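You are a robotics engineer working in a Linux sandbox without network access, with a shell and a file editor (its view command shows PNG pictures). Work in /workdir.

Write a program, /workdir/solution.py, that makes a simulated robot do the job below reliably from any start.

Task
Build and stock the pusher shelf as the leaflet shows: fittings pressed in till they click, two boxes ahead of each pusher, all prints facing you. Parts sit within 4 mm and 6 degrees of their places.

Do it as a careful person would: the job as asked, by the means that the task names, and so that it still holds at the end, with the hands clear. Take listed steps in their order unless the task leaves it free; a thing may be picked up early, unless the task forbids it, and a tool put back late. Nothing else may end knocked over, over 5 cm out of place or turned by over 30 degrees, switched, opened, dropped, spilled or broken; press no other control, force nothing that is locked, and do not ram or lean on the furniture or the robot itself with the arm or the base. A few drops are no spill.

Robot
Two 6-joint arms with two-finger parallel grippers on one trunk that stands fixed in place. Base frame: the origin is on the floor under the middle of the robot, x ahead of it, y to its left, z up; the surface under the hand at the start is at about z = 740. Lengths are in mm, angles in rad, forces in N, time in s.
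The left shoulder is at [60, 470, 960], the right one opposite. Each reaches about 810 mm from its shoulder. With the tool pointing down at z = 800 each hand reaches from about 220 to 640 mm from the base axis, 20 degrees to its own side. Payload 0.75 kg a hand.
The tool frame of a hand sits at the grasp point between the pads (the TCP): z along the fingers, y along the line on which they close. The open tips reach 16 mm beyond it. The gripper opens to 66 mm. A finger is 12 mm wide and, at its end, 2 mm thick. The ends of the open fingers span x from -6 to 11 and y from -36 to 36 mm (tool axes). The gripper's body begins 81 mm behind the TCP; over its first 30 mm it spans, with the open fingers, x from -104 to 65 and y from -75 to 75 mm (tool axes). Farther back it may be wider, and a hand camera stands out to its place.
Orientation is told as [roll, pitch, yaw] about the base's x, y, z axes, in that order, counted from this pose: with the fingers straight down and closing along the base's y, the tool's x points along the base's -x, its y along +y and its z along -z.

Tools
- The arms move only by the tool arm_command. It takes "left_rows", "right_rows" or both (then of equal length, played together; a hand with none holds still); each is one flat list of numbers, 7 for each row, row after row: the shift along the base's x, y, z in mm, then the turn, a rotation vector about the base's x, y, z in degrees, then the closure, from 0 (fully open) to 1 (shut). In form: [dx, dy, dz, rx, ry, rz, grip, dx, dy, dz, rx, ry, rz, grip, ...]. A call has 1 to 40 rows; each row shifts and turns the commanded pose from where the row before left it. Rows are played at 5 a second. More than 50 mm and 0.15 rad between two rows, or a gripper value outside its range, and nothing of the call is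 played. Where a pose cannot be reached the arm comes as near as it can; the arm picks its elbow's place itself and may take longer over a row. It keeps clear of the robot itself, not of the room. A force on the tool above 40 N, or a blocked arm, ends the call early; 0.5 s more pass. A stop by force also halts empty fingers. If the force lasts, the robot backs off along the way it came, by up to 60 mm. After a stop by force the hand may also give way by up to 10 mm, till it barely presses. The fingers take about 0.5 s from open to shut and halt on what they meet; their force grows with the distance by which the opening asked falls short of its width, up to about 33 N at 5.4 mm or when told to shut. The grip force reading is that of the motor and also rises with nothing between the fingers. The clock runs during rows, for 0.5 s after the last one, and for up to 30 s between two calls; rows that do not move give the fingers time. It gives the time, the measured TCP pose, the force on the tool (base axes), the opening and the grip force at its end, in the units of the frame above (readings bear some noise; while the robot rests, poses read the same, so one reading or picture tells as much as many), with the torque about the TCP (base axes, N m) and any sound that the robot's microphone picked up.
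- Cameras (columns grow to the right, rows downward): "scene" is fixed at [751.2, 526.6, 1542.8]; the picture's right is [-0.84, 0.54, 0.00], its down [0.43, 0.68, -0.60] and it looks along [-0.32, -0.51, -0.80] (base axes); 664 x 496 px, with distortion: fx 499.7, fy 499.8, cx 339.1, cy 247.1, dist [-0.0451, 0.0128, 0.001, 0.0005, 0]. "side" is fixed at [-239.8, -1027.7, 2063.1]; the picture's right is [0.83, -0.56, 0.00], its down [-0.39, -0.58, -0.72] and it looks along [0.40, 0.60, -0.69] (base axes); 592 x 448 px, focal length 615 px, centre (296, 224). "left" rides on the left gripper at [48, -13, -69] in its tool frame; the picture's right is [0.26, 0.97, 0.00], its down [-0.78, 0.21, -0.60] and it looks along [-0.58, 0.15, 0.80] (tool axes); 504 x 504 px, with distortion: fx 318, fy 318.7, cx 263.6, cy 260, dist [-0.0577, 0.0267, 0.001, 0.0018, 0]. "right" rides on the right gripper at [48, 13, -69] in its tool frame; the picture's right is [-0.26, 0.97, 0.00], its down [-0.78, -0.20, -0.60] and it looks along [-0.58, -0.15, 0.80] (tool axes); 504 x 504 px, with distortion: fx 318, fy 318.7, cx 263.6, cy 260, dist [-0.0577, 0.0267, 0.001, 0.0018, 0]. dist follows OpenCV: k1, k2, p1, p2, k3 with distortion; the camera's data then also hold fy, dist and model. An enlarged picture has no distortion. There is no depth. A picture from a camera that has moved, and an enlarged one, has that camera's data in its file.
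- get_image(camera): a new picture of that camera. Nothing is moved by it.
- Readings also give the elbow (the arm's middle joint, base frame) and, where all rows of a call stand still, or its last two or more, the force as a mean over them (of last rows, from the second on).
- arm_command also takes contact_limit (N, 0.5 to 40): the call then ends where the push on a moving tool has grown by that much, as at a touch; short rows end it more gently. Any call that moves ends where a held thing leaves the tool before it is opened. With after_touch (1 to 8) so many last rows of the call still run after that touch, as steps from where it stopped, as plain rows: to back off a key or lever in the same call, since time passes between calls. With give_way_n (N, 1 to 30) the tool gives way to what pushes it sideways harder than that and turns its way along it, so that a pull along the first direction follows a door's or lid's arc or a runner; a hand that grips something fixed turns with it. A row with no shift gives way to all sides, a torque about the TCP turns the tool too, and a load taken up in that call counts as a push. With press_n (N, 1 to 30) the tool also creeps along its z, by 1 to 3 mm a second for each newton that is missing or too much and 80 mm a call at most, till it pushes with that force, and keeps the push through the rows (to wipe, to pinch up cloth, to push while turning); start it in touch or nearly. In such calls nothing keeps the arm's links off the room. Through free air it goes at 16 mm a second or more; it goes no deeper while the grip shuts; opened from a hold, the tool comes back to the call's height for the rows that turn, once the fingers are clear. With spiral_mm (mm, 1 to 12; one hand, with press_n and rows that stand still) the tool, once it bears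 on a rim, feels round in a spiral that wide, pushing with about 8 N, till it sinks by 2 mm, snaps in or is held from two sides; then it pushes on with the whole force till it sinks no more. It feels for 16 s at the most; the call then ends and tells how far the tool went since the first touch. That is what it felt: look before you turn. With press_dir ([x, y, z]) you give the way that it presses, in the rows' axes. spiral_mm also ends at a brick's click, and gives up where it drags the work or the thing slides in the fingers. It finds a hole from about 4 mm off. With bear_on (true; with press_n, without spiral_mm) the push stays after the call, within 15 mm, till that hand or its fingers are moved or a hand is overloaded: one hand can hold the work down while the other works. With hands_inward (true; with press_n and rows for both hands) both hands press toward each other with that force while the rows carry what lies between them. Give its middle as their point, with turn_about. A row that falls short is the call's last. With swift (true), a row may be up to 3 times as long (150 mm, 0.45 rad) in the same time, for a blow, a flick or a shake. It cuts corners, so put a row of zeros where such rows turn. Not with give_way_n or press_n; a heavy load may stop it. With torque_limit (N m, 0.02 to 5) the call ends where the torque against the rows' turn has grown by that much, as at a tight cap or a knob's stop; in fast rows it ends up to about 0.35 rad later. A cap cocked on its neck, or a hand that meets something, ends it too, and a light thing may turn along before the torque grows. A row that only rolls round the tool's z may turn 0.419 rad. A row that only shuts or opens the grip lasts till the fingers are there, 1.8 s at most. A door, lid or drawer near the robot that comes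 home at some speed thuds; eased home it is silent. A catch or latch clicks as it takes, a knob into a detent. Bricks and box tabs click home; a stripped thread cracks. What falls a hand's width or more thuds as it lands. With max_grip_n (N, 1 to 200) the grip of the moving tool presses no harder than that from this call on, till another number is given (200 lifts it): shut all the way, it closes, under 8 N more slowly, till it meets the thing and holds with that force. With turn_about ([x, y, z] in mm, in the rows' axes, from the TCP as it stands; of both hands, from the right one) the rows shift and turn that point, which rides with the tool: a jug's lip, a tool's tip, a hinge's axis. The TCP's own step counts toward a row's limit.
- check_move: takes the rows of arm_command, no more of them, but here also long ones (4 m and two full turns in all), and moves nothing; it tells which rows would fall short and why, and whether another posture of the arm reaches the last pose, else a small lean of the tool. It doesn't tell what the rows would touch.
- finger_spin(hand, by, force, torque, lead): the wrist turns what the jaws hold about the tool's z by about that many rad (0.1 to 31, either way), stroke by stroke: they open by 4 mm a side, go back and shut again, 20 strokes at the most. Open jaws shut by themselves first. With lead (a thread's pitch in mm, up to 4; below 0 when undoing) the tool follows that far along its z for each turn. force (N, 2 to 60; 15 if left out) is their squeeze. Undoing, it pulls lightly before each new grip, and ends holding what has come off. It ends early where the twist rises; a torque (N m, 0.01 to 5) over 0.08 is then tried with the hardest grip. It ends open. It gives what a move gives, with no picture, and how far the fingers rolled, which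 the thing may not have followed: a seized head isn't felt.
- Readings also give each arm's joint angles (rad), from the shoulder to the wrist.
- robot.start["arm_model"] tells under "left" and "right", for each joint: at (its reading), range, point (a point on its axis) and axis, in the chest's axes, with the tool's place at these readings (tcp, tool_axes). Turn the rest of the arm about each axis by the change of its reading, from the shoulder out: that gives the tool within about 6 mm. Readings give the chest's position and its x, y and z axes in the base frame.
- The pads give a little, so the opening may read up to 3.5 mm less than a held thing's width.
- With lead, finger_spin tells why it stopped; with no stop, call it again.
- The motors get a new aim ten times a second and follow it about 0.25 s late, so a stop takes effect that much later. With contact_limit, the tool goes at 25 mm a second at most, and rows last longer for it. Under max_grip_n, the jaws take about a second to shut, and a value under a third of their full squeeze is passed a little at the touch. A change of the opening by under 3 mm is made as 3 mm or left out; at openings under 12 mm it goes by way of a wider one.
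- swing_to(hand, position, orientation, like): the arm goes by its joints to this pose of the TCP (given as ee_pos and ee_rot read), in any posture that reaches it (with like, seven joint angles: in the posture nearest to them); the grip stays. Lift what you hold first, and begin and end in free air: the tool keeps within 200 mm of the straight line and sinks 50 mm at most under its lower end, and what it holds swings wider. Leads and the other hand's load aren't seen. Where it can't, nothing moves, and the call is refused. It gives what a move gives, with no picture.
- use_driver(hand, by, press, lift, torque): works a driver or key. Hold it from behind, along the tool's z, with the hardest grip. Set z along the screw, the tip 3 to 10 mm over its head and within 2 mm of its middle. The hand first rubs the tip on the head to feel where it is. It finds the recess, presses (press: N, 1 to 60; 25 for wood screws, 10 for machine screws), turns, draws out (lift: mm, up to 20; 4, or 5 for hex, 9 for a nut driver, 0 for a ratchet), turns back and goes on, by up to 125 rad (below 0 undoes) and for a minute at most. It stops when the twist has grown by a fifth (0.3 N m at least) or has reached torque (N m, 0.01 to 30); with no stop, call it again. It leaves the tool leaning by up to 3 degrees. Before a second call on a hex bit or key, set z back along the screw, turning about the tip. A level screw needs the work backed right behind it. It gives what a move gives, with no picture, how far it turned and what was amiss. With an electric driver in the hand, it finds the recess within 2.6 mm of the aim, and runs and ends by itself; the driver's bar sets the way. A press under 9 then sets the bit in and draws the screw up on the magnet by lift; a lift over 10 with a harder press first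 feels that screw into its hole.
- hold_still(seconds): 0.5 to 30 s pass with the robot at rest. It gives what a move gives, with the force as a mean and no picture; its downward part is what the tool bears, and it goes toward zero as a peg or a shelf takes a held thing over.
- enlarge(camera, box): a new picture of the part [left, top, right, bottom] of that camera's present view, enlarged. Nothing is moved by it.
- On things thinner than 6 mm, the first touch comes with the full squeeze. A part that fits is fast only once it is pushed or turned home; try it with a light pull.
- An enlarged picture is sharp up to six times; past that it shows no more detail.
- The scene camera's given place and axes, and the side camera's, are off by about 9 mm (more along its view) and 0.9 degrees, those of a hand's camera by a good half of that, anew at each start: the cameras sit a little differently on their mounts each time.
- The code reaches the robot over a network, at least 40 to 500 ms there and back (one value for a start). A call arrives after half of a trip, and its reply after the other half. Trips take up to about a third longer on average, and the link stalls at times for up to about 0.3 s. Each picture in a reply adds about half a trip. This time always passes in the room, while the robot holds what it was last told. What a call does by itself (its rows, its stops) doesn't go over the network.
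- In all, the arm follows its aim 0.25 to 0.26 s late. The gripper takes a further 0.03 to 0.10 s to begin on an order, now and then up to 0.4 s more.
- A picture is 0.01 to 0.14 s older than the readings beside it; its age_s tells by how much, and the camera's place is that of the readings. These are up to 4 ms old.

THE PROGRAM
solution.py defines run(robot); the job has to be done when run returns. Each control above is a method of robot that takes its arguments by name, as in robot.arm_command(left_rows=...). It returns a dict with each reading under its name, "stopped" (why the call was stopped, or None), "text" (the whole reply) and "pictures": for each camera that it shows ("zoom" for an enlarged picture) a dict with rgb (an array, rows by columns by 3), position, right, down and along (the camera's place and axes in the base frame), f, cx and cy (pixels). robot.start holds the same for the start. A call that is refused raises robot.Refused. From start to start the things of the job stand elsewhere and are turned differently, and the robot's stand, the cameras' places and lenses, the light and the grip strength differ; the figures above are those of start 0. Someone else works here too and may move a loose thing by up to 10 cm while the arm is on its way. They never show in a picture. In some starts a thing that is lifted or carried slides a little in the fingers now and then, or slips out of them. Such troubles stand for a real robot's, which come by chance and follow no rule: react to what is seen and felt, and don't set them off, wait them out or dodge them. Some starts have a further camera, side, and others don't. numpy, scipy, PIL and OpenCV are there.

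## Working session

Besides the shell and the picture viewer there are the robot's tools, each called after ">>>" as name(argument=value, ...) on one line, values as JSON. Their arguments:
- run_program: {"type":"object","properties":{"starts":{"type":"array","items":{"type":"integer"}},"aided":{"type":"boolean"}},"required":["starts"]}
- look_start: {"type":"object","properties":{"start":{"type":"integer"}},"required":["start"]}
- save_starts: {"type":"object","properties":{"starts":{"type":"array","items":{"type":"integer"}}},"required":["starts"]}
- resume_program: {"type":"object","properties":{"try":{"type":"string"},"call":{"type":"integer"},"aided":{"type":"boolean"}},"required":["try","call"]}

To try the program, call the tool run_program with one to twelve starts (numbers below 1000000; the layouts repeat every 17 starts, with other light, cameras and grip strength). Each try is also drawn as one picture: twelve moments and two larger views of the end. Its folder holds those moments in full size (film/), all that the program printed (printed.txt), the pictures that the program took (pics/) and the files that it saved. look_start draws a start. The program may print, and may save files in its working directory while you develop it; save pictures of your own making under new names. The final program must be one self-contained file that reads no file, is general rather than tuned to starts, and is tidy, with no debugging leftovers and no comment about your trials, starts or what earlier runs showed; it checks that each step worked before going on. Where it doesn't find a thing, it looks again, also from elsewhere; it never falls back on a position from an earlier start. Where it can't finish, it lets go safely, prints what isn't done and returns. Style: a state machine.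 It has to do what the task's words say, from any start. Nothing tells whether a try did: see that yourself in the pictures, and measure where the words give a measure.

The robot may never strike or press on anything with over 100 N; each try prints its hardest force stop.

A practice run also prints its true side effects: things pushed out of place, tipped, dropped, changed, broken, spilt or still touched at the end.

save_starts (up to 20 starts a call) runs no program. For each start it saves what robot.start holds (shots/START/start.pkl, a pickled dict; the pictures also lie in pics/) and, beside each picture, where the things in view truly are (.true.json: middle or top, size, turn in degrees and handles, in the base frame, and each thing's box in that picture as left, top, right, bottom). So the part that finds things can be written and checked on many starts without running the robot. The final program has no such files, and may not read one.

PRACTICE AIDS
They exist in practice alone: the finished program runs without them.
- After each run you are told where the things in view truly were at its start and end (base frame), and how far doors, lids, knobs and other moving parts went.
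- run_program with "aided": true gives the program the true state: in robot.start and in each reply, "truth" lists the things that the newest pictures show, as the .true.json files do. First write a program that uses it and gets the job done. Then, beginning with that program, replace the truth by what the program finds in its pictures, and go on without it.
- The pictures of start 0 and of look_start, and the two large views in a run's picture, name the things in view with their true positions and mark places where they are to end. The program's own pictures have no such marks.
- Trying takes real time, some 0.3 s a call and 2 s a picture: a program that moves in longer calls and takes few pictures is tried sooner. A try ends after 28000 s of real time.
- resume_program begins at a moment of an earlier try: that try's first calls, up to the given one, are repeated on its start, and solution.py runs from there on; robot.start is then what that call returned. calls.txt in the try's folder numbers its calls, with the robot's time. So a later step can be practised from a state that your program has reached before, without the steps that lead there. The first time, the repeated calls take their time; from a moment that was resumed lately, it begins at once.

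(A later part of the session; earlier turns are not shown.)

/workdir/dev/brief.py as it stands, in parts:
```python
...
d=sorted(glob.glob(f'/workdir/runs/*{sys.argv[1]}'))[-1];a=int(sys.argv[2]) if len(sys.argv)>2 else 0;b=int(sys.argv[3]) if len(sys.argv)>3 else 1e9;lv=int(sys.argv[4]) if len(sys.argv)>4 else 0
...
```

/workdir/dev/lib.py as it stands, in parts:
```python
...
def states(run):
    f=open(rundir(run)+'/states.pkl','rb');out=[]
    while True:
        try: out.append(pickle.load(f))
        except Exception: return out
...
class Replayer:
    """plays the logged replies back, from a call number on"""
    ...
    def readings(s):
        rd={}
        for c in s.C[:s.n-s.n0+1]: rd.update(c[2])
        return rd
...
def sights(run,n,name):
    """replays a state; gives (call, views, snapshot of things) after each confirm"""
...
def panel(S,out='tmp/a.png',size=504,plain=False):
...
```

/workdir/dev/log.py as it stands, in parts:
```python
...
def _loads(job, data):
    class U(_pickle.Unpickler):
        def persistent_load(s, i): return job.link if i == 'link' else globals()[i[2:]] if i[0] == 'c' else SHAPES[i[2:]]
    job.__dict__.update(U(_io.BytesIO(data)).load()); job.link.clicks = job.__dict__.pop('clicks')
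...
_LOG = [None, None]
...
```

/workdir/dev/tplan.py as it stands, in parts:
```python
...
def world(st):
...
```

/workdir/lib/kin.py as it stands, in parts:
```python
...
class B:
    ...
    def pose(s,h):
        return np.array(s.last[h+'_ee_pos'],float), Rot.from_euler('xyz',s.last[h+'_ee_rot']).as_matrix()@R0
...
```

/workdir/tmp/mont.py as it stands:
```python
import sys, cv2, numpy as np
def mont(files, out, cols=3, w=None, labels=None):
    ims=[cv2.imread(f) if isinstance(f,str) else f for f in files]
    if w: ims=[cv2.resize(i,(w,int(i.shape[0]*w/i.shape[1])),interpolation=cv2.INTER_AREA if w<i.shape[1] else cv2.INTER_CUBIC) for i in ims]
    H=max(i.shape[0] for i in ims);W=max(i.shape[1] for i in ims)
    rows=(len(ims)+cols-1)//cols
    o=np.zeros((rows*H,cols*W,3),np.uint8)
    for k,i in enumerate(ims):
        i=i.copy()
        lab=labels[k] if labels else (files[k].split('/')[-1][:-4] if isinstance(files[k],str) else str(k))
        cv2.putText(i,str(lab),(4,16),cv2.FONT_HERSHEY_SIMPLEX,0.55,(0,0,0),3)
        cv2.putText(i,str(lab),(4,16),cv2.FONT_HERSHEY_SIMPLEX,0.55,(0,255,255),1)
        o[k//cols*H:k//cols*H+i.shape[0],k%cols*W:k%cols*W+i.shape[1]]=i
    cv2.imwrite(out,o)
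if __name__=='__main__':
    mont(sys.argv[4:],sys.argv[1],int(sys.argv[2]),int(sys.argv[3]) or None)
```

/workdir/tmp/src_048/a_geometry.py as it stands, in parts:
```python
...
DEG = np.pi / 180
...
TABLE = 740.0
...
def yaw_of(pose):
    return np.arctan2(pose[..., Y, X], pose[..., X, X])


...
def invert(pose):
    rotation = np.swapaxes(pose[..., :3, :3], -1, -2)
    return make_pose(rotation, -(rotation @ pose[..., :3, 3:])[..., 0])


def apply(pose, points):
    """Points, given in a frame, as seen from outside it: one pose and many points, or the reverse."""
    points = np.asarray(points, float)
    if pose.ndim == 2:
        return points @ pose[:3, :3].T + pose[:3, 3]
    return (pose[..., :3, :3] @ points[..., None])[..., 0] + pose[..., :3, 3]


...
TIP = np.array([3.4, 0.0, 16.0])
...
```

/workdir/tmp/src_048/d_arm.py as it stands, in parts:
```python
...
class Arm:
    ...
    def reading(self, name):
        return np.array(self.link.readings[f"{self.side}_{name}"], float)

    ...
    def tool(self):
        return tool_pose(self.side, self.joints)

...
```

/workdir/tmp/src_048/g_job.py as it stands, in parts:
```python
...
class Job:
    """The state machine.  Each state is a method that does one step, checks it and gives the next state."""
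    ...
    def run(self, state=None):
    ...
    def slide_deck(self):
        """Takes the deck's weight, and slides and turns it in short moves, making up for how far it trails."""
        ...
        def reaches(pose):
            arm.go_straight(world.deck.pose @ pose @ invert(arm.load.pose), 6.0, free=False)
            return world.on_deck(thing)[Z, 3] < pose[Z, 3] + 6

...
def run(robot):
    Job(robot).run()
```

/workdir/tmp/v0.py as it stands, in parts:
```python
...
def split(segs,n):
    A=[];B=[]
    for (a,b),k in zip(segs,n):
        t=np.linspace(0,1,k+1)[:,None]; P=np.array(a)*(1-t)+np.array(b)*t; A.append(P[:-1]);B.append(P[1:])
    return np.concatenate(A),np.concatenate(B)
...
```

View /workdir/tmp/a.png

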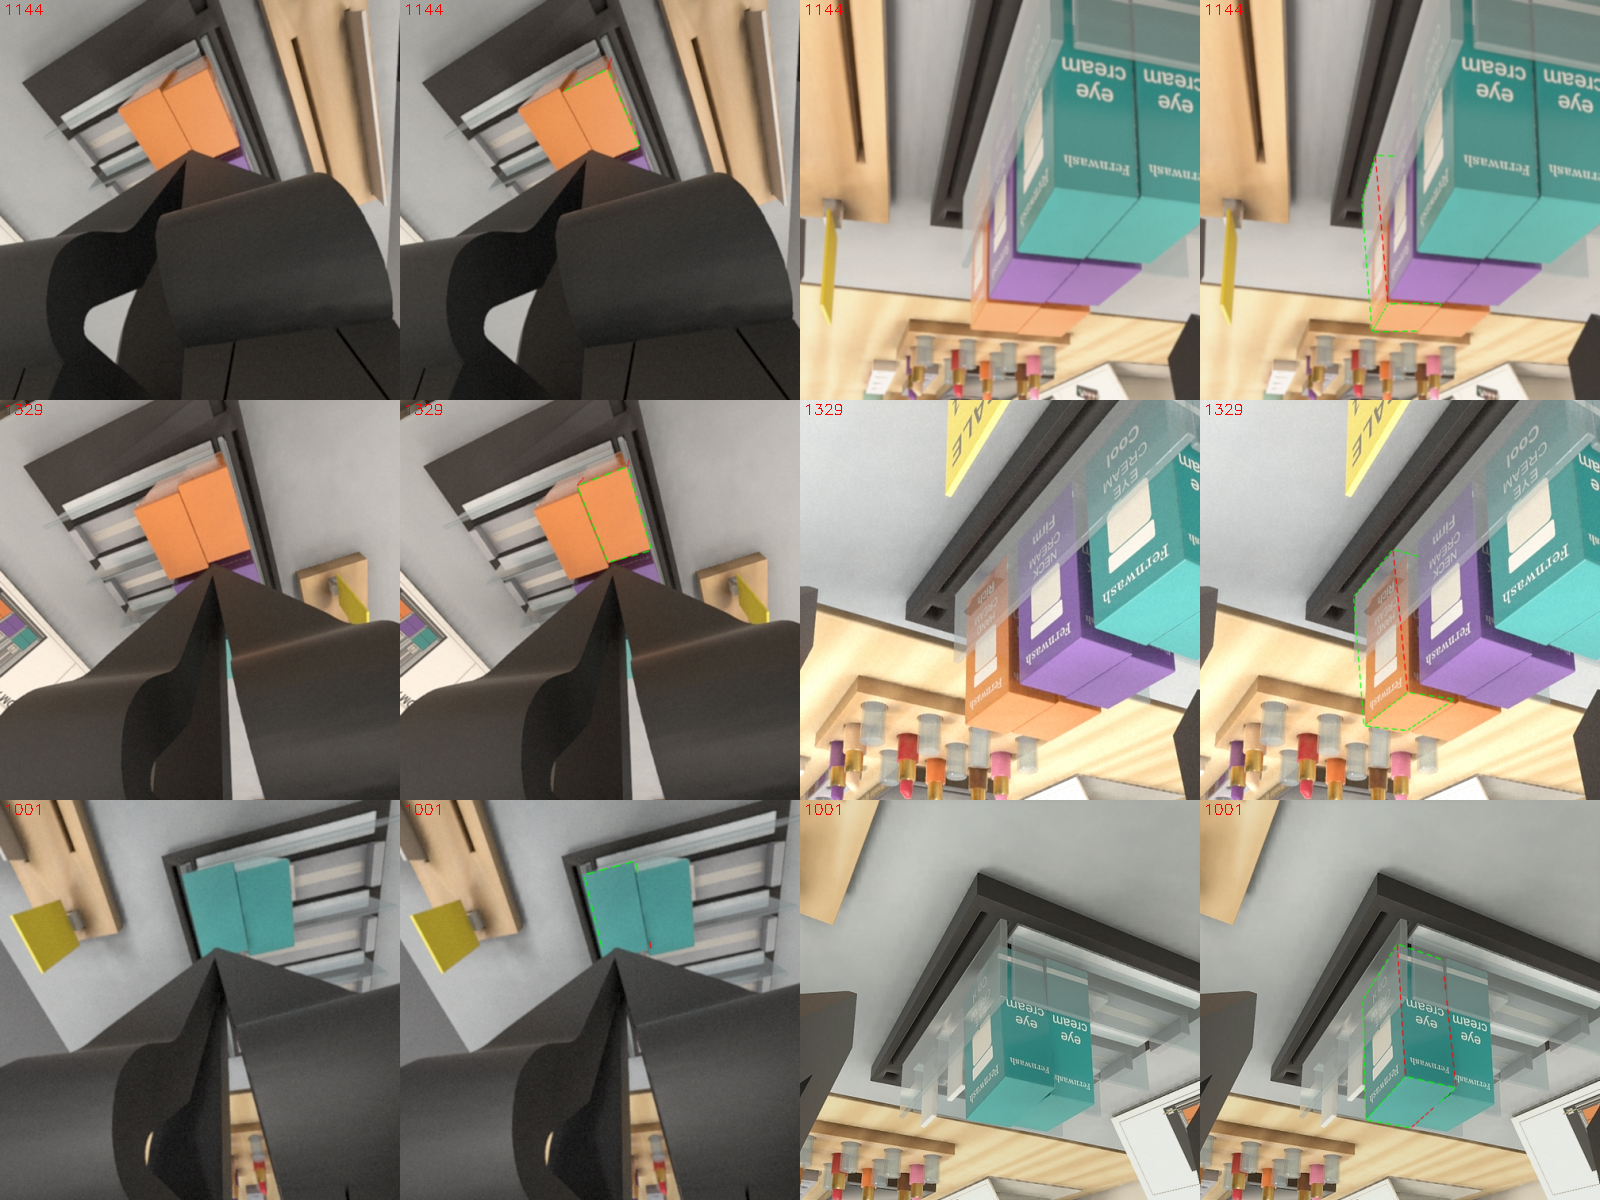

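```bash
cd /workdir; export OMP_NUM_THREADS=1 OPENBLAS_NUM_THREADS=1; python3 dev/brief.py 048_start54 1118 1143 1;python3 dev/brief.py 048_start63 967 1125 1; python3 dev/brief.py 048_start55 823 892 1; python3 dev/brief.py 048_start65 962 1050 1; python3 dev/brief.py 048_start58 846 880 1; python3 dev/brief.py 048_start62 1200 1231 1; python3 - <<'E'
exec(open('/workdir/dev/lib.py').read())
S=sights('048_start54',1122,'fit_in')[-1:]+sights('048_start54',1140,'check')+sights('048_start63',1002,'check')
panel(S,size=400,plain=True)
E
```

```text
 1118:insert
 1122:fit_in h0 S[-1.9 -2.2 13.6 12.8 0 -0.1] h4 S[-0.3 -2.2 11.9 13 0.3 -0.1] P11@34.6 S[-1.5 0.6 3.5 12.3 0.2 -0.1]
 1140:check S[-3.3 -7.3 8.5 4.4 -2.8 -0.1] !!choose there is no way to go on with the price strip
 1143:recover

 967:insert
 971:fit_in h0 S[1 -2.7 14.8 13 0.4 -0.6] h2 P14@35.7 S[-1.8 0.8 7.6 13.3 1.3 -0.4] P2@36.0 P2@37.7 P6@38.0 P12@38.9 S[-0.2 -1.1 12 13.8 3.2 0.3] P1@40.1 P3@42.5 P8@42.2 P4@25.4 P9@24.1 S[24.4 -15.6 -2.9 11.7 -0.3 2.2]
 1002:check S[10.8 3.6 -5.8 25.4 -1.5 -1.4] !!choose there is no way to go on with the price strip
 1005:recover
 1007:search
[1038 t=1818] reach strip None score 19 [(right, 0, 90)] h0 h1
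 1046:drag P14@4.8
 1050:search
[1058 t=1867] reach strip price strip score 10 [(right, 36, 90), (left, 3, 45), (right, 3, 8)] h2 h2
 1069:pick 1070 take width 34.9 tip [320.5 -252.4 741.1]
 1071:hand_over h1 h0 1082 take width 2.0 tip [371 63.6 929.3]
 1084:hand_over h1 h0 1096 take width 1.8 tip [385.7 -65.2 915.6]
 1098:insert
 1104:fit_in h0 S[1.5 -2.9 14.4 13.1 -0.3 -0.3] h4 S[-0.4 -2.2 12.8 13.6 0.4 -0.2] P11@36.8 S[-1.1 0.9 4.7 13.7 -0.1 -0.3]
 1122:check S[-0.6 0.6 1.1 4.4 -0.2 0]
[1125 t=1976] reach flag flag score 27 [(right, 10, 0)]

 823:insert
 827:fit_in h2 S[2.3 -3 11.8 13.6 -0.5 -0.1] h2 S[0 -1.5 15.6 13.2 0.1 0.5] h2 S[1.8 0.6 7.4 13.8 1.1 -1.1] P2@38.7 P3@38.6 P4@38.4 P7@38.2 P11@38.1 S[5 0.4 7 14.9 1.4 -0.9] P2@38.3 P2@38.7 P4@38.6 P9@38.4 P12@37.9 S[5.1 0.2 7.3 15 1.5 -0.8] P2@38.6 P3@39.5 P6@39.6 P11@40.8 S[3.7 -1.6 11.4 14.8 2.6 -0.1] !!fit_in the price strip does not go in
 868:recover
 869:insert
 873:fit_in h1 S[1.1 -3.3 13.7 12.9 0 -0.1] h1 S[-0.3 -2 12.6 13.4 0.4 -0.1] P12@33.2 S[-0.1 1.8 4.8 14.6 -0.2 -0.3]
 889:check S[1.5 -0.5 0.8 3.2 -1.1 -0.1]
[892 t=1625] reach flag flag score 27 [(right, 10, 0)]

 962:insert
 966:fit_in h5 S[-2.2 -6.8 14.7 15.4 -0.1 -0.3] h2 S[2.3 2 11.9 12.9 0.5 0.5] h2 S[-2.3 -7 15.3 14.7 -0.9 -0.8] h1 S[0.9 2.8 11.1 12.7 0.1 0.4] P16@32.6 S[6.3 0.8 7.3 14.2 -2.5 0.1] P13@32.3 S[1.3 -3.5 9.2 13.8 -3.4 -0.1] P12@34.4 S[0.1 -2.3 8.2 12.9 -2.9 0.7] !!fit_in the price strip does not go in
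 1004:recover
 1005:insert
 1009:fit_in h3 S[2.1 -7.7 12.2 12.9 -0.4 -0.2] h6 S[-0.1 3.4 10.9 14.4 0 -0.1] h3 S[-0.4 -2.1 15.4 13.4 0.3 0.2] h0 S[-0.4 1 6.8 14.7 0.2 0]
 1036:check S[1.8 0.5 5.5 14.8 -0.2 0]
 1039:press_home h0 P9@48.0 P12@47.0
 1047:check S[-1.5 0.3 1.2 0.6 0.2 0]
[1050 t=1804] reach flag flag score 23 [(right, 10, 0)]

 846:insert
 850:fit_in h2 S[0.4 -2.6 13.7 13.7 0.1 -0.3] P10@32.3 S[-0.2 1.5 4.8 14.6 -0.1 -0.2]
 864:check S[-2.8 0.2 9.6 5.3 1.5 0.2]
 867:press_home h0 P1@45.5 P6@44.6 P14@44.5
 877:check S[0 1.4 1.7 6.1 0 0.1]
[880 t=1600] reach flag flag score 27 [(right, 10, 0)]
 h0 h3
 1210:pick 1211 take width 1.9 tip [320.1 75.7 774.8]
 1212:insert
 1216:fit_in h1 S[0.3 -2.5 12.2 13.9 -0.1 -0.1] S[-0.9 1.2 5.3 13.9 -0.2 -0.4]
 1228:check S[-0.7 0.7 1.6 5.3 0 0.1]
[1231 t=2074] reach flag flag score 27 [(right, 10, 0)]
The price strip is not in its seat.
The price strip is not in its seat.
```

View /workdir/tmp/a.png

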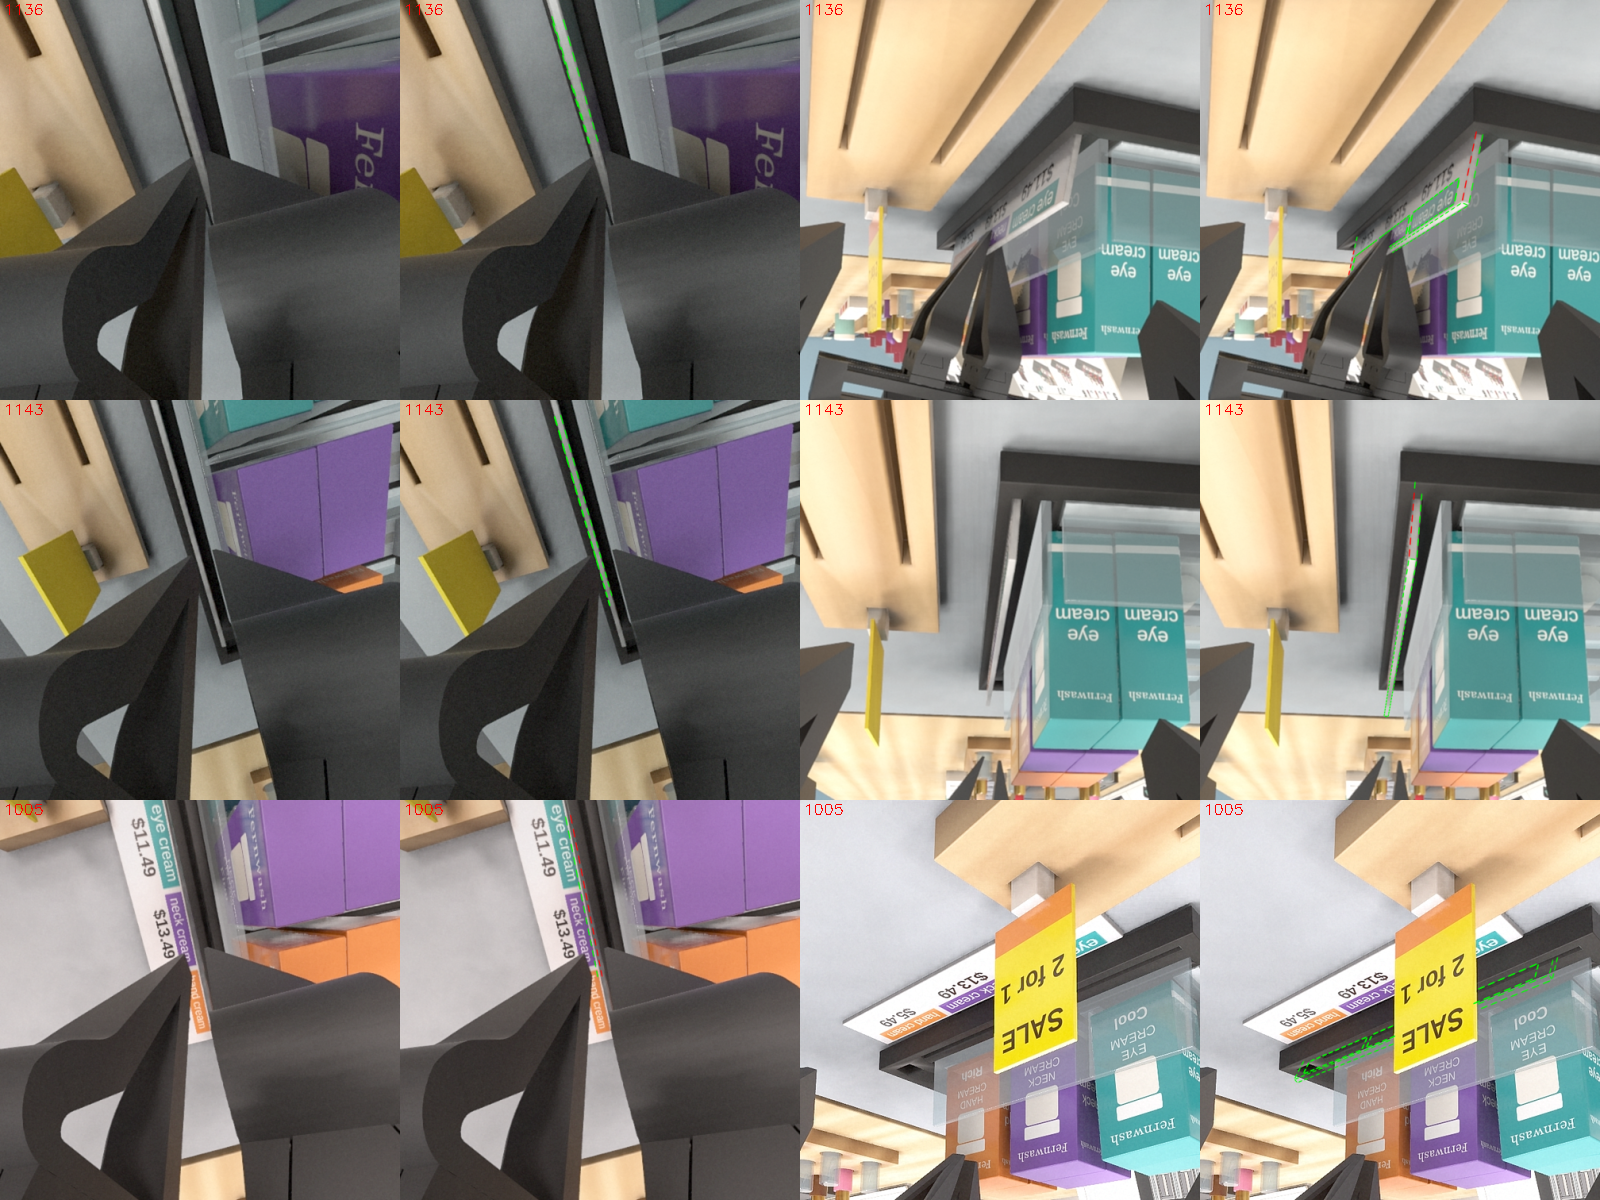

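```bash
cd /workdir; export OMP_NUM_THREADS=1 OPENBLAS_NUM_THREADS=1; python3 - <<'E'
import subprocess,re
for s in (51,54,55,56,58,59,62,63,65):
    o=subprocess.run(f'python3 dev/brief.py 048_start{s} 0 2000 1',shell=True,capture_output=True,text=True).stdout
    on=False
    for l in o.split('\n'):
        if l.startswith('['): on='reach fence' in l
        if on and ('fit_in' in l or 'press_home' in l or l.startswith('[')): print(s,l[:1200])
E
```

```text
51 [493 t=899] reach fence fence score 35 [(right, 4, 0)] h1 h2
51  510:fit_in h4 S[0.8 -1.1 14.8 0.7 0.5 0.4] h5 S[-0.9 0.1 12.8 0.8 0.1 0] P17@53.9 P17@48.2 P20@48.2 P25@48.2 P31@48.1 S[-5 0.4 6.2 1.8 3.5 0.2] P4@47.4 P4@46.8 P9@46.6 P11@46.6 P15@46.3 P15@45.8 P20@45.6 P23@45.4 S[2.3 1.2 4.7 3.1 1.3 -0.2] P0@46.8 P0@48.2 P5@48.2 P9@48.1 P13@47.9 P15@47.5 P20@47.4 P24@47.2 S[0.8 0.1 6 3.1 2.2 -0.1] P0@46.9 P3@47.9 P5@48.0 P8@47.9 P12@47.6 P15@47.3 P19@46.7 P22@46.6 S[0.7 0 6.5 4 2.2 0] !!fit_in the fence does not go in
51  574:fit_in h5 S[-0.1 -1.5 11.5 -0.3 0.8 -0.3] h2 S[0.6 0.5 12.4 0.3 0.5 0] P22@53.8 P19@46.6 P25@46.5 P31@46.5 SNAP
54 [660 t=1182] reach fence fence score 30 [(right, 4, 15)] h2 h1
54  676:fit_in h3 S[-1.4 0.1 14.7 0.4 1.1 0.3] h3 S[0.1 -0.8 14 0.4 0.2 0] P16@54.5 P20@54.5 P26@54.4 P27@54.4 S[-2 2 10.7 1.2 0.7 0] P11@54.1 P16@54.0 P21@54.0 P24@54.0 P30@53.9 S[-11.4 4.4 11.2 1.8 0.3 -0.3] !!fit_in the fence does not go in
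54  710:fit_in h4 S[0.8 0.6 14.2 0.8 -0.7 -0.2] P18@53.7 P23@53.6 P25@53.6 P30@53.5 S[-2.2 2.4 11.4 1.1 0.4 -0.1] P11@53.0 P16@53.2 P19@53.1 P24@53.1 P30@52.8 S[7.7 1.5 10.7 3.7 0.1 1.8] !!fit_in the fence does not go in
54  747:fit_in h4 S[-0.2 -0.5 10.8 -1.1 -0.3 0.5] h5 S[-0.9 -0.5 12.9 -0.8 -0.8 0.2] P23@56.3 P15@46.3 P20@46.2 P23@46.1 SNAP P29@45.4
55 [454 t=877] reach fence fence score 32 [(right, 4, 0)] h2 h2
55  472:fit_in h1 S[-1.5 -1.3 14.8 0 1.5 0.9] h0 S[-2.2 0 16.4 0.3 0.1 0] h2 S[-0.2 0.4 14.7 0.6 -0.4 0.2] P12@47.9 P17@48.0 P20@47.9 P25@47.9 P28@48.0 S[-3.8 0.1 5.6 1 3.9 0.4] P2@48.0 P4@47.7 P8@47.7 P11@47.4 P15@47.2 P19@46.6 P20@46.2 P23@45.0 S[3.2 0.1 3.2 1.2 1.2 0.5]
55  507:press_home h0 P10@65.1 P13@65.1 P19@64.8 SNAP P19@62.6
56 [689 t=1557] reach fence fence score 15 [(right, 4, 23)] h0 h3
56  706:fit_in h4 S[-0.1 0.1 14.3 0.1 -0.4 -0.4] P8@44.7 P12@44.5 P16@43.6 P24@43.5 P28@43.5 S[0 0.5 2.7 1 0.6 0.2]
56  725:press_home h0 P11@66.8 P16@66.7 SNAP P20@66.4
58 [501 t=920] reach fence fence score 28 [(right, 4, 15)] h2 h1
58  518:fit_in h2 S[0.2 -0.3 15.7 -0.2 0.7 -0.2] P7@46.6 P12@46.1 P15@46.1 P20@45.9 P22@45.9 SNAP P24@45.4
59 [954 t=1738] reach fence fence score 20 [(right, 4, 15)] h1 h1
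59  970:fit_in h3 S[-1.4 -0.1 15.3 0.1 1 0.5] h1 S[-2.2 -0.5 14.3 -0.2 0.3 -0.1] h2 S[-1.2 -0.4 13.4 0 -0.1 0] h2 P9@44.4 P12@43.7 P16@43.7 P21@43.7 P26@43.6 P30@43.4 S[-1.2 -1 2.9 -0.5 0.8 0.4]
59  998:press_home h0 P11@64.5 P15@64.3 P19@64.4 SNAP P19@63.5
62 [811 t=1383] reach fence fence score 28 [(right, 4, 15)] h1 h0
62  826:fit_in h1 S[-0.9 0.5 16 0.6 0.9 0.4] h1 S[-0.8 0.2 15.3 0.5 0.8 0.3] P17@56.1 P19@56.0 P24@55.9 P30@55.9 S[-1.9 -0.1 6.4 0.5 3.3 0.1] P-1@51.3 P-0@51.7 P3@51.5 P8@51.2 P12@50.8 P13@50.5 P18@50.3 P20@49.9 S[0.7 0.3 6.3 1.6 2.5 0] P1@52.0 P2@51.1 P7@50.8 P10@50.7 P12@50.5 P17@50.4 P21@50.4 P24@50.3 S[-0.5 -0.7 5.8 1.8 3 0.1] P1@50.7 P3@50.6 P7@50.2 P10@50.2 P13@50.2 P18@50.0 P20@49.9 P24@49.8 S[0.1 0.3 6.7 3.3 2.5 0.1] !!fit_in the fence does not go in
62  882:fit_in h2 S[-0.4 -1 12.7 -1 0.6 0.1] h3 S[-0.4 -0.5 13 -0.7 0.2 -0.1] P14@49.5 P18@49.3 SNAP P16@44.5
63 [623 t=1105] reach fence fence score 23 [(right, 4, 23)] h2 h0
63  639:fit_in h2 S[-0.8 -1.3 16.5 0.7 0.3 0.2] h6 S[-0.1 1.4 14.4 1.5 -0.4 -0.1] h0 P13@47.1 P18@47.0 P16@43.7 SNAP P18@42.9
65 [624 t=1081] reach fence fence score 15 [(right, 4, 23)] h1 h3
65  642:fit_in h4 S[0 0.2 15.1 0.2 -0.5 -0.4] P7@47.1 P10@46.9 P13@46.3 P19@46.1 P24@46.1 P27@46.1 SNAP P28@45.6
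```

```bash
cd /workdir; export OMP_NUM_THREADS=1 OPENBLAS_NUM_THREADS=1; python3 - <<'E'
import subprocess,re
from collections import Counter
c=Counter()
for s in (51,52,54,55,56,58,59,62,63,65):
    o=subprocess.run(f'python3 dev/brief.py 048_start{s} 0 2000 1',shell=True,capture_output=True,text=True).stdout
    for l in o.split('\n'):
        if l.startswith('['): kind=l.split()[3]
        if 'fit_in' in l and kind in('track','divider','flag'):
            n=len(re.findall(r'P[-\d@.]+ S\[',l));c[kind,n,'SNAP' in l]+=1
            if n>1 or n==1 and ('SNAP' in l or kind!='track'): print(s,kind,re.sub(r'(P[-\d@.]+ )+(P[-\d@.]+)',r'\2',l)[:600])
print(c)
E
python3 dev/brief.py 048_start62 430 480 1;python3 dev/brief.py 048_start63 296 360 1
```

```text
52 divider  568:fit_in h4 S[-0.3 -3 4.4 -3.3 0.3 0.6] h4 S[0 -0.5 7.7 0.4 -0.2 0.1] P28@43.0 S[-0.4 1.5 4.5 1.1 -0.4 -0.3] SNAP P27@42.1 !!choose no divider is known
54 divider  483:fit_in h3 S[0.4 -1.3 6.6 -0.3 -1 0] h2 S[0 0.3 7.1 0.1 -0.9 -0.2] P24@46.2 S[-2.6 2.3 4.7 0.3 0 -0.5] P24@45.3 SNAP P20@40.5
54 divider  630:fit_in h0 S[0 -1.2 8.5 0 0.4 0.1] h3 S[-0.4 0.4 8.4 0.4 0.4 0.2] P25@42.1 S[0.4 0.3 1 0.8 0.5 -0.1]
55 flag  908:fit_in h2 S[-0.6 -0.3 13.3 -1.4 1.6 -0.3] h4 S[0.6 -0.3 13.5 -0.3 0.3 -0.3] P26@33.9 S[-0.8 1.4 10.2 0 0.3 -0.1] SNAP P24@23.6
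58 flag  894:fit_in h1 S[1.2 -0.3 12.3 -0.8 0 -0.2] h2 P26@31.3 S[-0.5 0.5 8.3 -0.8 0.5 0] P12@22.9 SNAP P17@22.0
62 track  511:fit_in h0 S[0.4 0.2 9.6 0 0 -0.1] P11@18.1 S[-0.3 1.3 4.9 0.4 -0.4 -0.2] P11@17.5 S[0 0 3 1.9 -0.9 -0.3]
62 divider  723:fit_in h6 S[0 0.2 8 1 1 0.7] P25@46.3 S[0 -0.1 1.5 0.7 1.8 0.1]
62 divider  781:fit_in h3 S[0.7 -1.5 7.6 0.4 -0.1 0.5] h1 S[0.1 -0.3 7.7 0.8 0.2 -0.1] P26@44.7 S[-0.4 0.1 1.6 0.8 0.3 -0.3]
62 flag  1247:fit_in h1 S[2.1 0.4 16.5 0.1 -0.4 -0.2] h2 S[-0.7 0.1 11.6 0.1 0.3 -0.2] P29@31.0 S[0.3 1.2 4.6 0.9 -0.3 0.2]
63 divider  597:fit_in h0 S[-1 -1.2 7.9 -0.2 0.2 -0.3] h1 S[0.2 -0.6 7.2 0 -0.1 -0.2] P25@47.0 S[-0.2 -0.2 1.6 0.7 -0.4 -0.2]
65 divider  550:fit_in h0 S[0.1 0 9.2 0.3 0.5 0.4] P28@41.3 S[-0.1 0 1.5 0.9 0.8 0]
65 flag  1064:fit_in h1 S[1.1 -0.4 12.2 -1 0.1 -0.5] h1 S[-1.9 -0.3 12.4 -0.2 0.5 1] h3 S[1.8 0.5 10.2 -1 -0.1 -1.4] h1 P26@29.4 S[-0.6 0.5 7.9 -1.1 0.5 -0.1] SNAP P26@19.7
Counter({('divider', 0, True): 32, ('track', 1, False): 21, ('track', 0, False): 9, ('divider', 1, False): 5, ('flag', 1, True): 3, ('divider', 1, True): 2, ('track', 2, False): 1, ('flag', 1, False): 1, ('flag', 0, True): 1})
 S[0 0.8 8.1 0.6 -0.2 0.1] S[-1 1.1 5.8 0.5 0.1 -0.1] S[0.4 -0.7 2.9 1.3 0.7 -0.2]
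 442:press_home h2 P10@23.5 P14@23.4 P18@23.4 P24@23.5 P27@23.4 P32@23.3
 456:check S[-4.3 0.4 3.2 0.3 9.6 0.4]
[459 t=738] reach track right track score 24 [(right, 30, 0)] h1 h2
 468:pick 469 take width 29.2 tip [537.2 -169.5 760.8]
 470:insert
 474:fit_in h0 S[0.5 -0.5 9.4 0.1 0.2 -0.4] P9@19.0
 h0 S[-0.7 0.1 8.5 -0.1 0.5 -0.2] S[-0.6 -0.4 4.1 0 0.4 -0.3]
 305:press_home h0 P9@22.4 P14@22.3 SNAP P16@21.3
[315 t=546] reach track middle track score 26 [(right, 30, 8)] h1 h0
 322:pick 323 take width 28.8 tip [475.2 -301.6 747.2]
 324:insert !!insert the track has left the right hand
 325:recover
 327:check S[-4.8 -6.9 5.4 0.4 -0.4 0.6]
[330 t=569] reach track middle track score 22 [(right, 30, 8)] h2 h2
 340:pick 341 take width 28.8 tip [510.6 -82.5 765]
 342:insert
 346:fit_in h1 S[0.5 -0.1 8.4 0.2 -0.8 0.2] P8@20.4 S[0 -0.6 1.9 0.2 -0.6 0.2]
 358:press_home
```

```bash
cd /workdir; export OMP_NUM_THREADS=1 OPENBLAS_NUM_THREADS=1; cat tmp/mk.log; cat > dev/slides.py <<'E'
exec(open('/workdir/dev/lib.py').read())
np.set_printoptions(precision=1)
# slides.py RUN [first n] [last n]: replays the deck strokes
run=sys.argv[1];a,b=(int(sys.argv[2]),int(sys.argv[3])) if len(sys.argv)>2 else (0,9999)
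SS=states(run);R=Replayer(run)
for k,s in enumerate(SS):
    if s[1]!='slide_deck' or not a<=s[0]<=b: continue
    R.n=s[0];job=Job(R);job.link.readings.update(R.readings());_loads(job,s[2]);_LOG[1]=R
    side,grip,poses=job.plan.legs[0];arm=job.arms[side];deck=job.world.deck;g=apply(grip.pose,TIP)
    P=lambda p:'%.0f,%.0f,%.0f'%(*p[:2,3],yaw_of(p)/DEG)
    print(s[0],side,'grip',grip.width,g,'lean %.0f'%(np.arccos(-grip.pose[2,2])/DEG),P(poses[0]),'->',P(poses[-1]),len(poses))
    inner=job.eyes.measure;st={'on':True}
    def measure(views,fr,reaches,*x):
        r=inner(views,fr,reaches,*x)
        if reaches[0]==40:
            print('    ',R.n,P(deck.pose),'z%.1f'%(deck.pose[2,3]-TABLE),'lead %.0f'%(yaw_of(invert(deck.pose)@arm.tool@invert(grip.pose))/DEG),'tips',apply(invert(deck.pose)@arm.tool,TIP)-g,'w',arm.width,'F',arm.reading('contact_force'),'Tz',arm.reading('torque')[2],'sh %.2f'%r[deck])
        return r
    job.eyes.measure=measure
    try: job.slide_deck()
    except (Trouble,StopIteration) as e: print('    ',e)
    print('   end',P(deck.pose))
E
python3 dev/slides.py 048_start62 0 260
```

```text
103 left grip 41 [-14.1 -40.   14.7] lean 38 545,17,-170 -> 536,-30,-95 21
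     108 550,7,-171 z0.8 lead 3 tips [-0.4  1.7  1.3] w 41.0 F [-8.5  9.1  0.5] Tz -0.13 sh 0.78
     110 550,-16,-168 z0.7 lead 2 tips [-0.4  2.5  1.3] w 41.0 F [-6.7  9.8  0.6] Tz -0.33 sh 0.77
     112 543,-22,-162 z0.8 lead 4 tips [-0.5  3.4  1.3] w 41.3 F [ 7.5  0.2 -3.8] Tz -0.23 sh 0.79
     114 522,-43,-157 z0.7 lead 9 tips [-0.6  7.5 13. ] w 0.0 F [-0.7 -0.3 -0.2] Tz 0.03 sh 0.45
   end 538,-25,-157
129 left grip 41 [-14.1 -20.   14.7] lean 38 538,-25,-157 -> 536,-30,-99 15
     134 536,-27,-157 z0.9 lead 3 tips [-0.5  3.1  1. ] w 41.0 F [ 7.4 -3.  -6. ] Tz -0.49 sh 0.79
     136 537,-30,-155 z0.7 lead 15 tips [ 4.7  5.  10.7] w 0.0 F [-1.2  0.5  0. ] Tz 0.07 sh 0.75
   end 536,-25,-155
150 left grip 41 [-14.1 -20.   14.7] lean 38 536,-25,-155 -> 536,-30,-99 14
     155 536,-29,-154 z0.9 lead 3 tips [-0.5  4.8  1.1] w 41.0 F [ 1.7 -0.3 -5.7] Tz -0.24 sh 0.79
     157 537,-31,-152 z0.6 lead 14 tips [2.3 4.2 9.1] w 0.0 F [-2.9  3.   0.8] Tz -0.01 sh 0.74
   end 536,-26,-152
169 left grip 41 [-14.1 -20.   14.2] lean 30 536,-26,-152 -> 536,-30,-108 12
     174 535,-28,-152 z0.8 lead 4 tips [-0.5  1.4  0.9] w 41.3 F [ 6.1 -3.7 -4.7] Tz -0.38 sh 0.82
     176 537,-31,-151 z0.5 lead 15 tips [3.2 2.4 9.9] w 0.0 F [-1.8  1.8  0.9] Tz -0.01 sh 0.72
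   end 535,-26,-152
188 left grip 41 [-14.1 -40.   14.7] lean 38 535,-26,-152 -> 536,-30,-95 14
     193 534,-29,-150 z0.8 lead 3 tips [-0.6  2.2  3.8] w 41.0 F [ 4.7 -1.  -5. ] Tz -0.42 sh 0.79
     195 539,-36,-151 z0.5 lead 15 tips [ 3.6 -1.  13.4] w 0.0 F [-0.2 -0.3 -0.9] Tz 0.03 sh 0.64
   end 536,-32,-150
209 left grip 41 [-14.1 -20.   14.2] lean 30 536,-32,-150 -> 536,-32,-108 11
     214 533,-29,-149 z1.0 lead 3 tips [-0.4  4.   1. ] w 41.0 F [-2.2  3.5 -6.6] Tz -0.33 sh 0.78
     216 537,-34,-149 z0.6 lead 16 tips [ 0.1  6.8 14.2] w 0.0 F [ 1.8 -0.5 -0.8] Tz -0.02 sh 0.69
   end 534,-29,-148
228 left grip 41 [-14.1 -40.   14.2] lean 30 534,-29,-148 -> 534,-29,-99 13
     233 531,-29,-147 z0.8 lead 3 tips [-0.4  1.6  1.1] w 41.0 F [ 5.8 -5.2 -6. ] Tz -0.47 sh 0.80
     235 534,-35,-146 z0.5 lead 15 tips [ 2.5 -2.7 12. ] w 0.0 F [ 0.9 -1.7 -2.5] Tz -0.04 sh 0.60
   end 529,-27,-146
247 left grip 41 [-14.1 -20.   14.7] lean 38 529,-27,-146 -> 536,-30,-99 12
     the deck does not come to its place
   end 529,-29,-146
```

```bash
cd /workdir; export OMP_NUM_THREADS=1 OPENBLAS_NUM_THREADS=1; python3 dev/slides.py 048_start58 | cut -c1-120; python3 dev/slides.py 048_start63 0 160| cut -c1-120;  python3 dev/slides.py 048_start59 0 300| cut -c1-120; cat tmp/mk.log
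```

```text
123 left grip 41 [-14.1   0.   11.8] lean 0 483,80,3 -> 488,60,-85 22
     128 491,71,4 z1.1 lead -0 tips [-0.  -0.7  0.6] w 41.0 F [-9.7 12.6  1.5] Tz 0.06 sh 0.72
     130 492,68,-1 z1.4 lead -5 tips [-0.2 -3.5  1.1] w 41.9 F [-8.9  9.6 -0.5] Tz 0.53 sh 0.71
     132 492,63,-10 z1.4 lead -9 tips [ 0.1 -2.3  1.2] w 43.0 F [ 4.3 -1.5  5.7] Tz 0.96 sh 0.74
     134 489,62,-22 z1.5 lead -11 tips [ 0.2 -2.1  2.1] w 43.7 F [ 1.2 -2.1 -3.2] Tz 0.78 sh 0.74
     136 489,62,-40 z0.9 lead -6 tips [ 0.2 -9.4  3.7] w 42.0 F [-1.4  2.9 -3.1] Tz 0.47 sh 0.75
   end 489,63,-41
149 left grip 41 [-14.1   0.   13. ] lean 15 489,63,-41 -> 455,-13,-90 20
     154 489,64,-41 z1.0 lead -4 tips [ 0.4 -2.4  1.3] w 41.4 F [  6.1 -10.   -5.8] Tz 0.5 sh 0.75
     156 492,66,-51 z1.0 lead -6 tips [ 0.6 -1.8  1.5] w 42.4 F [ 5.3 -6.8 -5.5] Tz 0.6 sh 0.72
     158 493,67,-60 z0.9 lead -9 tips [ 0.7 -1.1  1.4] w 42.9 F [ 6.2 -6.8 -5.2] Tz 0.6 sh 0.70
     160 490,66,-75 z1.0 lead -6 tips [ 0.9 -0.5  1.5] w 42.5 F [ 2.6 -2.2 -5.1] Tz 0.63 sh 0.71
     162 488,64,-79 z1.3 lead -9 tips [ 8.2 -0.4 10.4] w 0.0 F [-1.4  0.8 -0.3] Tz 0.0 sh 0.76
   end 487,65,-80
176 left grip 41 [-14.1   0.   14.2] lean 30 487,65,-80 -> 440,-45,-90 12
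     181 484,53,-80 z1.0 lead 0 tips [0.1 4.6 1.4] w 40.9 F [-5.  10.1 -2.2] Tz -0.06 sh 0.73
     183 479,35,-81 z1.2 lead -1 tips [0.1 4.4 1.5] w 41.0 F [-2.6  9.6 -2.5] Tz 0.29 sh 0.73
     185 474,14,-83 z1.3 lead -1 tips [0.3 4.3 1.6] w 41.0 F [-0.5  7.4 -2.5] Tz 0.25 sh 0.70
     187 471,-5,-85 z1.4 lead -2 tips [ 1.  -3.6  1.9] w 41.0 F [-3.3 12.7  2.9] Tz 0.36 sh 0.70
     189 458,-28,-87 z1.9 lead -3 tips [ 1.2 -4.9  2. ] w 41.1 F [ 0.2  8.4 -0.4] Tz 0.18 sh 0.68
     191 450,-42,-89 z1.8 lead -3 tips [ 1.2 -5.8  2. ] w 41.0 F [ 0.8  8.2 -1.2] Tz 0.15 sh 0.68
     193 446,-44,-90 z1.7 lead -3 tips [ 1.2 -5.9  2.2] w 41.0 F [ 4.9  4.  -1.4] Tz 0.15 sh 0.68
     195 442,-46,-90 z1.8 lead -3 tips [ 1.2 -6.   2.3] w 41.0 F [ 7.5 -2.  -3.2] Tz 0.15 sh 0.67
   end 434,-48,-89
104 right grip 41 [-14.1  50.   14.7] lean 38 532,1,180 -> 536,-60,-171 9
     109 529,-10,-179 z0.3 lead 1 tips [ 0.3 -1.9  1.5] w 40.9 F [ 8.1  7.7 -8.7] Tz -0.11 sh 0.73
     111 527,-30,-179 z0.3 lead 1 tips [ 0.3 -1.8  1.8] w 40.9 F [ 7.2  6.1 -8. ] Tz -0.15 sh 0.73
     113 531,-53,-179 z1.4 lead 1 tips [ 0.3 -1.7  2. ] w 40.9 F [ 6.3  6.  -8.1] Tz 0.22 sh 0.73
     115 544,-67,-171 z1.7 lead 1 tips [ 0.4 -1.6  2.1] w 40.9 F [-9.2 -1.9 -3.7] Tz -0.28 sh 0.73
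     117 544,-67,-172 z1.6 lead 1 tips [ 0.3 -1.6  2.3] w 40.9 F [11.4  4.6 -5.9] Tz 0.04 sh 0.73
     119 544,-67,-172 z1.6 lead 1 tips [ 0.4 -1.6  2.3] w 40.9 F [ 4.5  0.7 -1.9] Tz -0.16 sh 0.72
     121 544,-67,-172 z1.6 lead 1 tips [ 0.3 -1.5  2.3] w 40.9 F [-5.5 -5.7 -1.1] Tz -0.1 sh 0.73
   end 542,-66,-172
133 right grip 41 [42.   0.  12.4] lean 8 542,-66,-172 -> 542,-66,-149 7
     138 546,-69,-169 z1.0 lead 1 tips [ 0.5 -0.1  1.5] w 41.0 F [ 6.7  5.2 -7.7] Tz -0.36 sh 0.87
     140 547,-73,-160 z0.8 lead 2 tips [ 0.1 -0.6  1.1] w 41.2 F [-8.4 -7.9 -4. ] Tz -0.5 sh 0.88
     142 544,-69,-150 z0.0 lead 2 tips [ 0.5 -0.   2.5] w 41.3 F [-8.7 -8.1 -2.7] Tz -0.4 sh 0.84
   end 543,-68,-150
154 left grip 41 [-14.1 -40.   14.7] lean 38 543,-68,-150 -> 543,-68,-113 10
     159 544,-67,-149 z1.0 lead 4 tips [-0.4  2.1  1.5] w 41.2 F [ 7.6 -6.  -5.6] Tz -0.55 sh 0.77
     161 542,-67,-146 z0.3 lead 13 tips [ 3.   7.4 12.7] w 0.0 F [ 3.  -3.8  0.2] Tz 0.0 sh 0.73
   end 542,-67,-146
156 left grip 9.5 [-14.1  83.8  13. ] lean 15 587,69,-3 -> 584,45,-12 5
     161 593,58,-3 z1.4 lead 1 tips [1.9 0.  1.5] w 9.4 F [-8.6 10.4 -1.7] Tz -0.14 sh 0.67
     163 597,51,-8 z1.4 lead -2 tips [2.  0.1 1.7] w 9.7 F [-7.6  6.2 -3.3] Tz 0.46 sh 0.64
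     165 597,50,-8 z1.5 lead -5 tips [ 2.1 -0.   2.1] w 10.4 F [12.6 -5.2 -4.6] Tz 0.53 sh 0.73
     167 594,49,-8 z1.3 lead -9 tips [ 2.5 -0.   1.9] w 11.5 F [10.4 -3.3 -4.7] Tz 0.5 sh 0.73
     169 591,48,-8 z1.5 lead -13 tips [ 2.9 -0.   1.7] w 12.2 F [ 2.1  1.8 -7. ] Tz 0.58 sh 0.72
   end 591,49,-9
184 left grip 41 [-70.2  25.   13.6] lean 23 591,49,-9 -> 591,49,-18 4
     189 594,52,-13 z1.6 lead 0 tips [-0.3 -0.3  1.8] w 41.0 F [-8.5  5.6 -3.6] Tz 0.28 sh 0.80
     191 599,56,-16 z2.1 lead -0 tips [-0.3 -0.   2. ] w 41.0 F [-8.1  5.2 -3.1] Tz 0.51 sh 0.81
     193 598,56,-16 z1.6 lead -1 tips [-0.3 -0.3  2.1] w 41.0 F [ 1.8  1.1 -2.3] Tz 0.54 sh 0.80
     195 596,53,-15 z1.2 lead -3 tips [-0.6  0.7  2.4] w 41.0 F [-8.8  8.4 -3.7] Tz 0.42 sh 0.77
     197 591,30,-15 z1.1 lead -8 tips [-7.9  9.3  6.7] w 0.0 F [ 2.2 -2.4 -0.1] Tz 0.04 sh 0.81
   end 596,55,-15
213 left grip 9.5 [-14.1  83.8  13.6] lean 23 596,55,-15 -> 586,11,-15 5
     218 600,46,-16 z2.3 lead 1 tips [-1.7 -0.4  3. ] w 9.4 F [-7.2  8.7 -2.4] Tz -0.12 sh 0.66
     220 595,18,-13 z2.0 lead 0 tips [-1.   0.1  2.1] w 9.4 F [-8.4  9.5 -1.9] Tz 0.04 sh 0.66
     222 594,15,-13 z1.5 lead -1 tips [-0.9  0.   2.1] w 9.4 F [ 2.6  2.  -4.4] Tz 0.28 sh 0.69
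     224 594,14,-13 z1.4 lead -2 tips [-1.1 -0.1  2.2] w 9.4 F [10.9 -4.  -5.7] Tz 0.49 sh 0.69
     226 592,13,-13 z1.3 lead -3 tips [-1.4 -0.3  2.7] w 9.7 F [13.2 -5.2 -5.8] Tz 0.44 sh 0.70
   end 591,14,-13
240 right grip 41 [-14.1 -40.   15.2] lean 45 591,14,-13 -> 591,14,-31 6
     245 592,12,-13 z0.8 lead -4 tips [-0.1  2.5  2.4] w 41.0 F [ 8.3  5.3 -6.9] Tz 0.46 sh 0.70
     247 589,14,-18 z1.4 lead -12 tips [-3.2  9.5 11.1] w 0.0 F [ 1.1 -0.2 -0.1] Tz 0.04 sh 0.77
   end 587,14,-19
260 right grip 41 [-14.1 -40.   14.7] lean 38 587,14,-19 -> 587,14,-68 13
     265 588,14,-19 z0.9 lead -4 tips [-0.5  2.5  3.7] w 41.0 F [ 9.   6.1 -8. ] Tz 0.29 sh 0.74
     267 589,22,-22 z-0.6 lead -15 tips [-4.6  3.7 15.9] w 0.0 F [ 2.2  2.9 -0.1] Tz -0.01 sh 0.54
   end 585,14,-22
279 right grip 41 [-14.1 -20.   15.2] lean 45 585,14,-22 -> 585,14,-36 5
     284 585,13,-22 z1.1 lead -4 tips [0.  3.5 1.3] w 41.0 F [ 8.2  5.8 -6.7] Tz 0.55 sh 0.75
     286 588,20,-24 z1.8 lead -17 tips [-2.1  4.4  9.4] w 0.0 F [1.5 1.5 0. ] Tz -0.02 sh 0.69
   end 585,14,-23
299 right grip 41 [-70.2 -20.   14.2] lean 30 585,14,-23 -> 585,14,-32 4
     304 583,16,-25 z0.4 lead -1 tips [-0.2 -0.8  1.9] w 41.0 F [ 7.2  5.1 -6.5] Tz 0.36 sh 0.74
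     306 580,22,-30 z2.1 lead -2 tips [ 0.2 -1.6  1.6] w 41.0 F [-7.1 -5.9 -3.2] Tz 0.4 sh 0.74
     308 581,21,-30 z1.2 lead -3 tips [ 0.3 -1.   2.1] w 41.0 F [-0.4  2.5 -2.6] Tz 0.27 sh 0.75
     310 581,20,-31 z1.3 lead -4 tips [ 0.6 -0.4  2.3] w 41.0 F [-8.  -6.7 -3.1] Tz 0.3 sh 0.76
     312 584,18,-31 z1.3 lead -5 tips [ 0.4 -0.4  2.1] w 41.4 F [ 4.6  7.1 -7.9] Tz 0.39 sh 0.74
   end 581,18,-32
```

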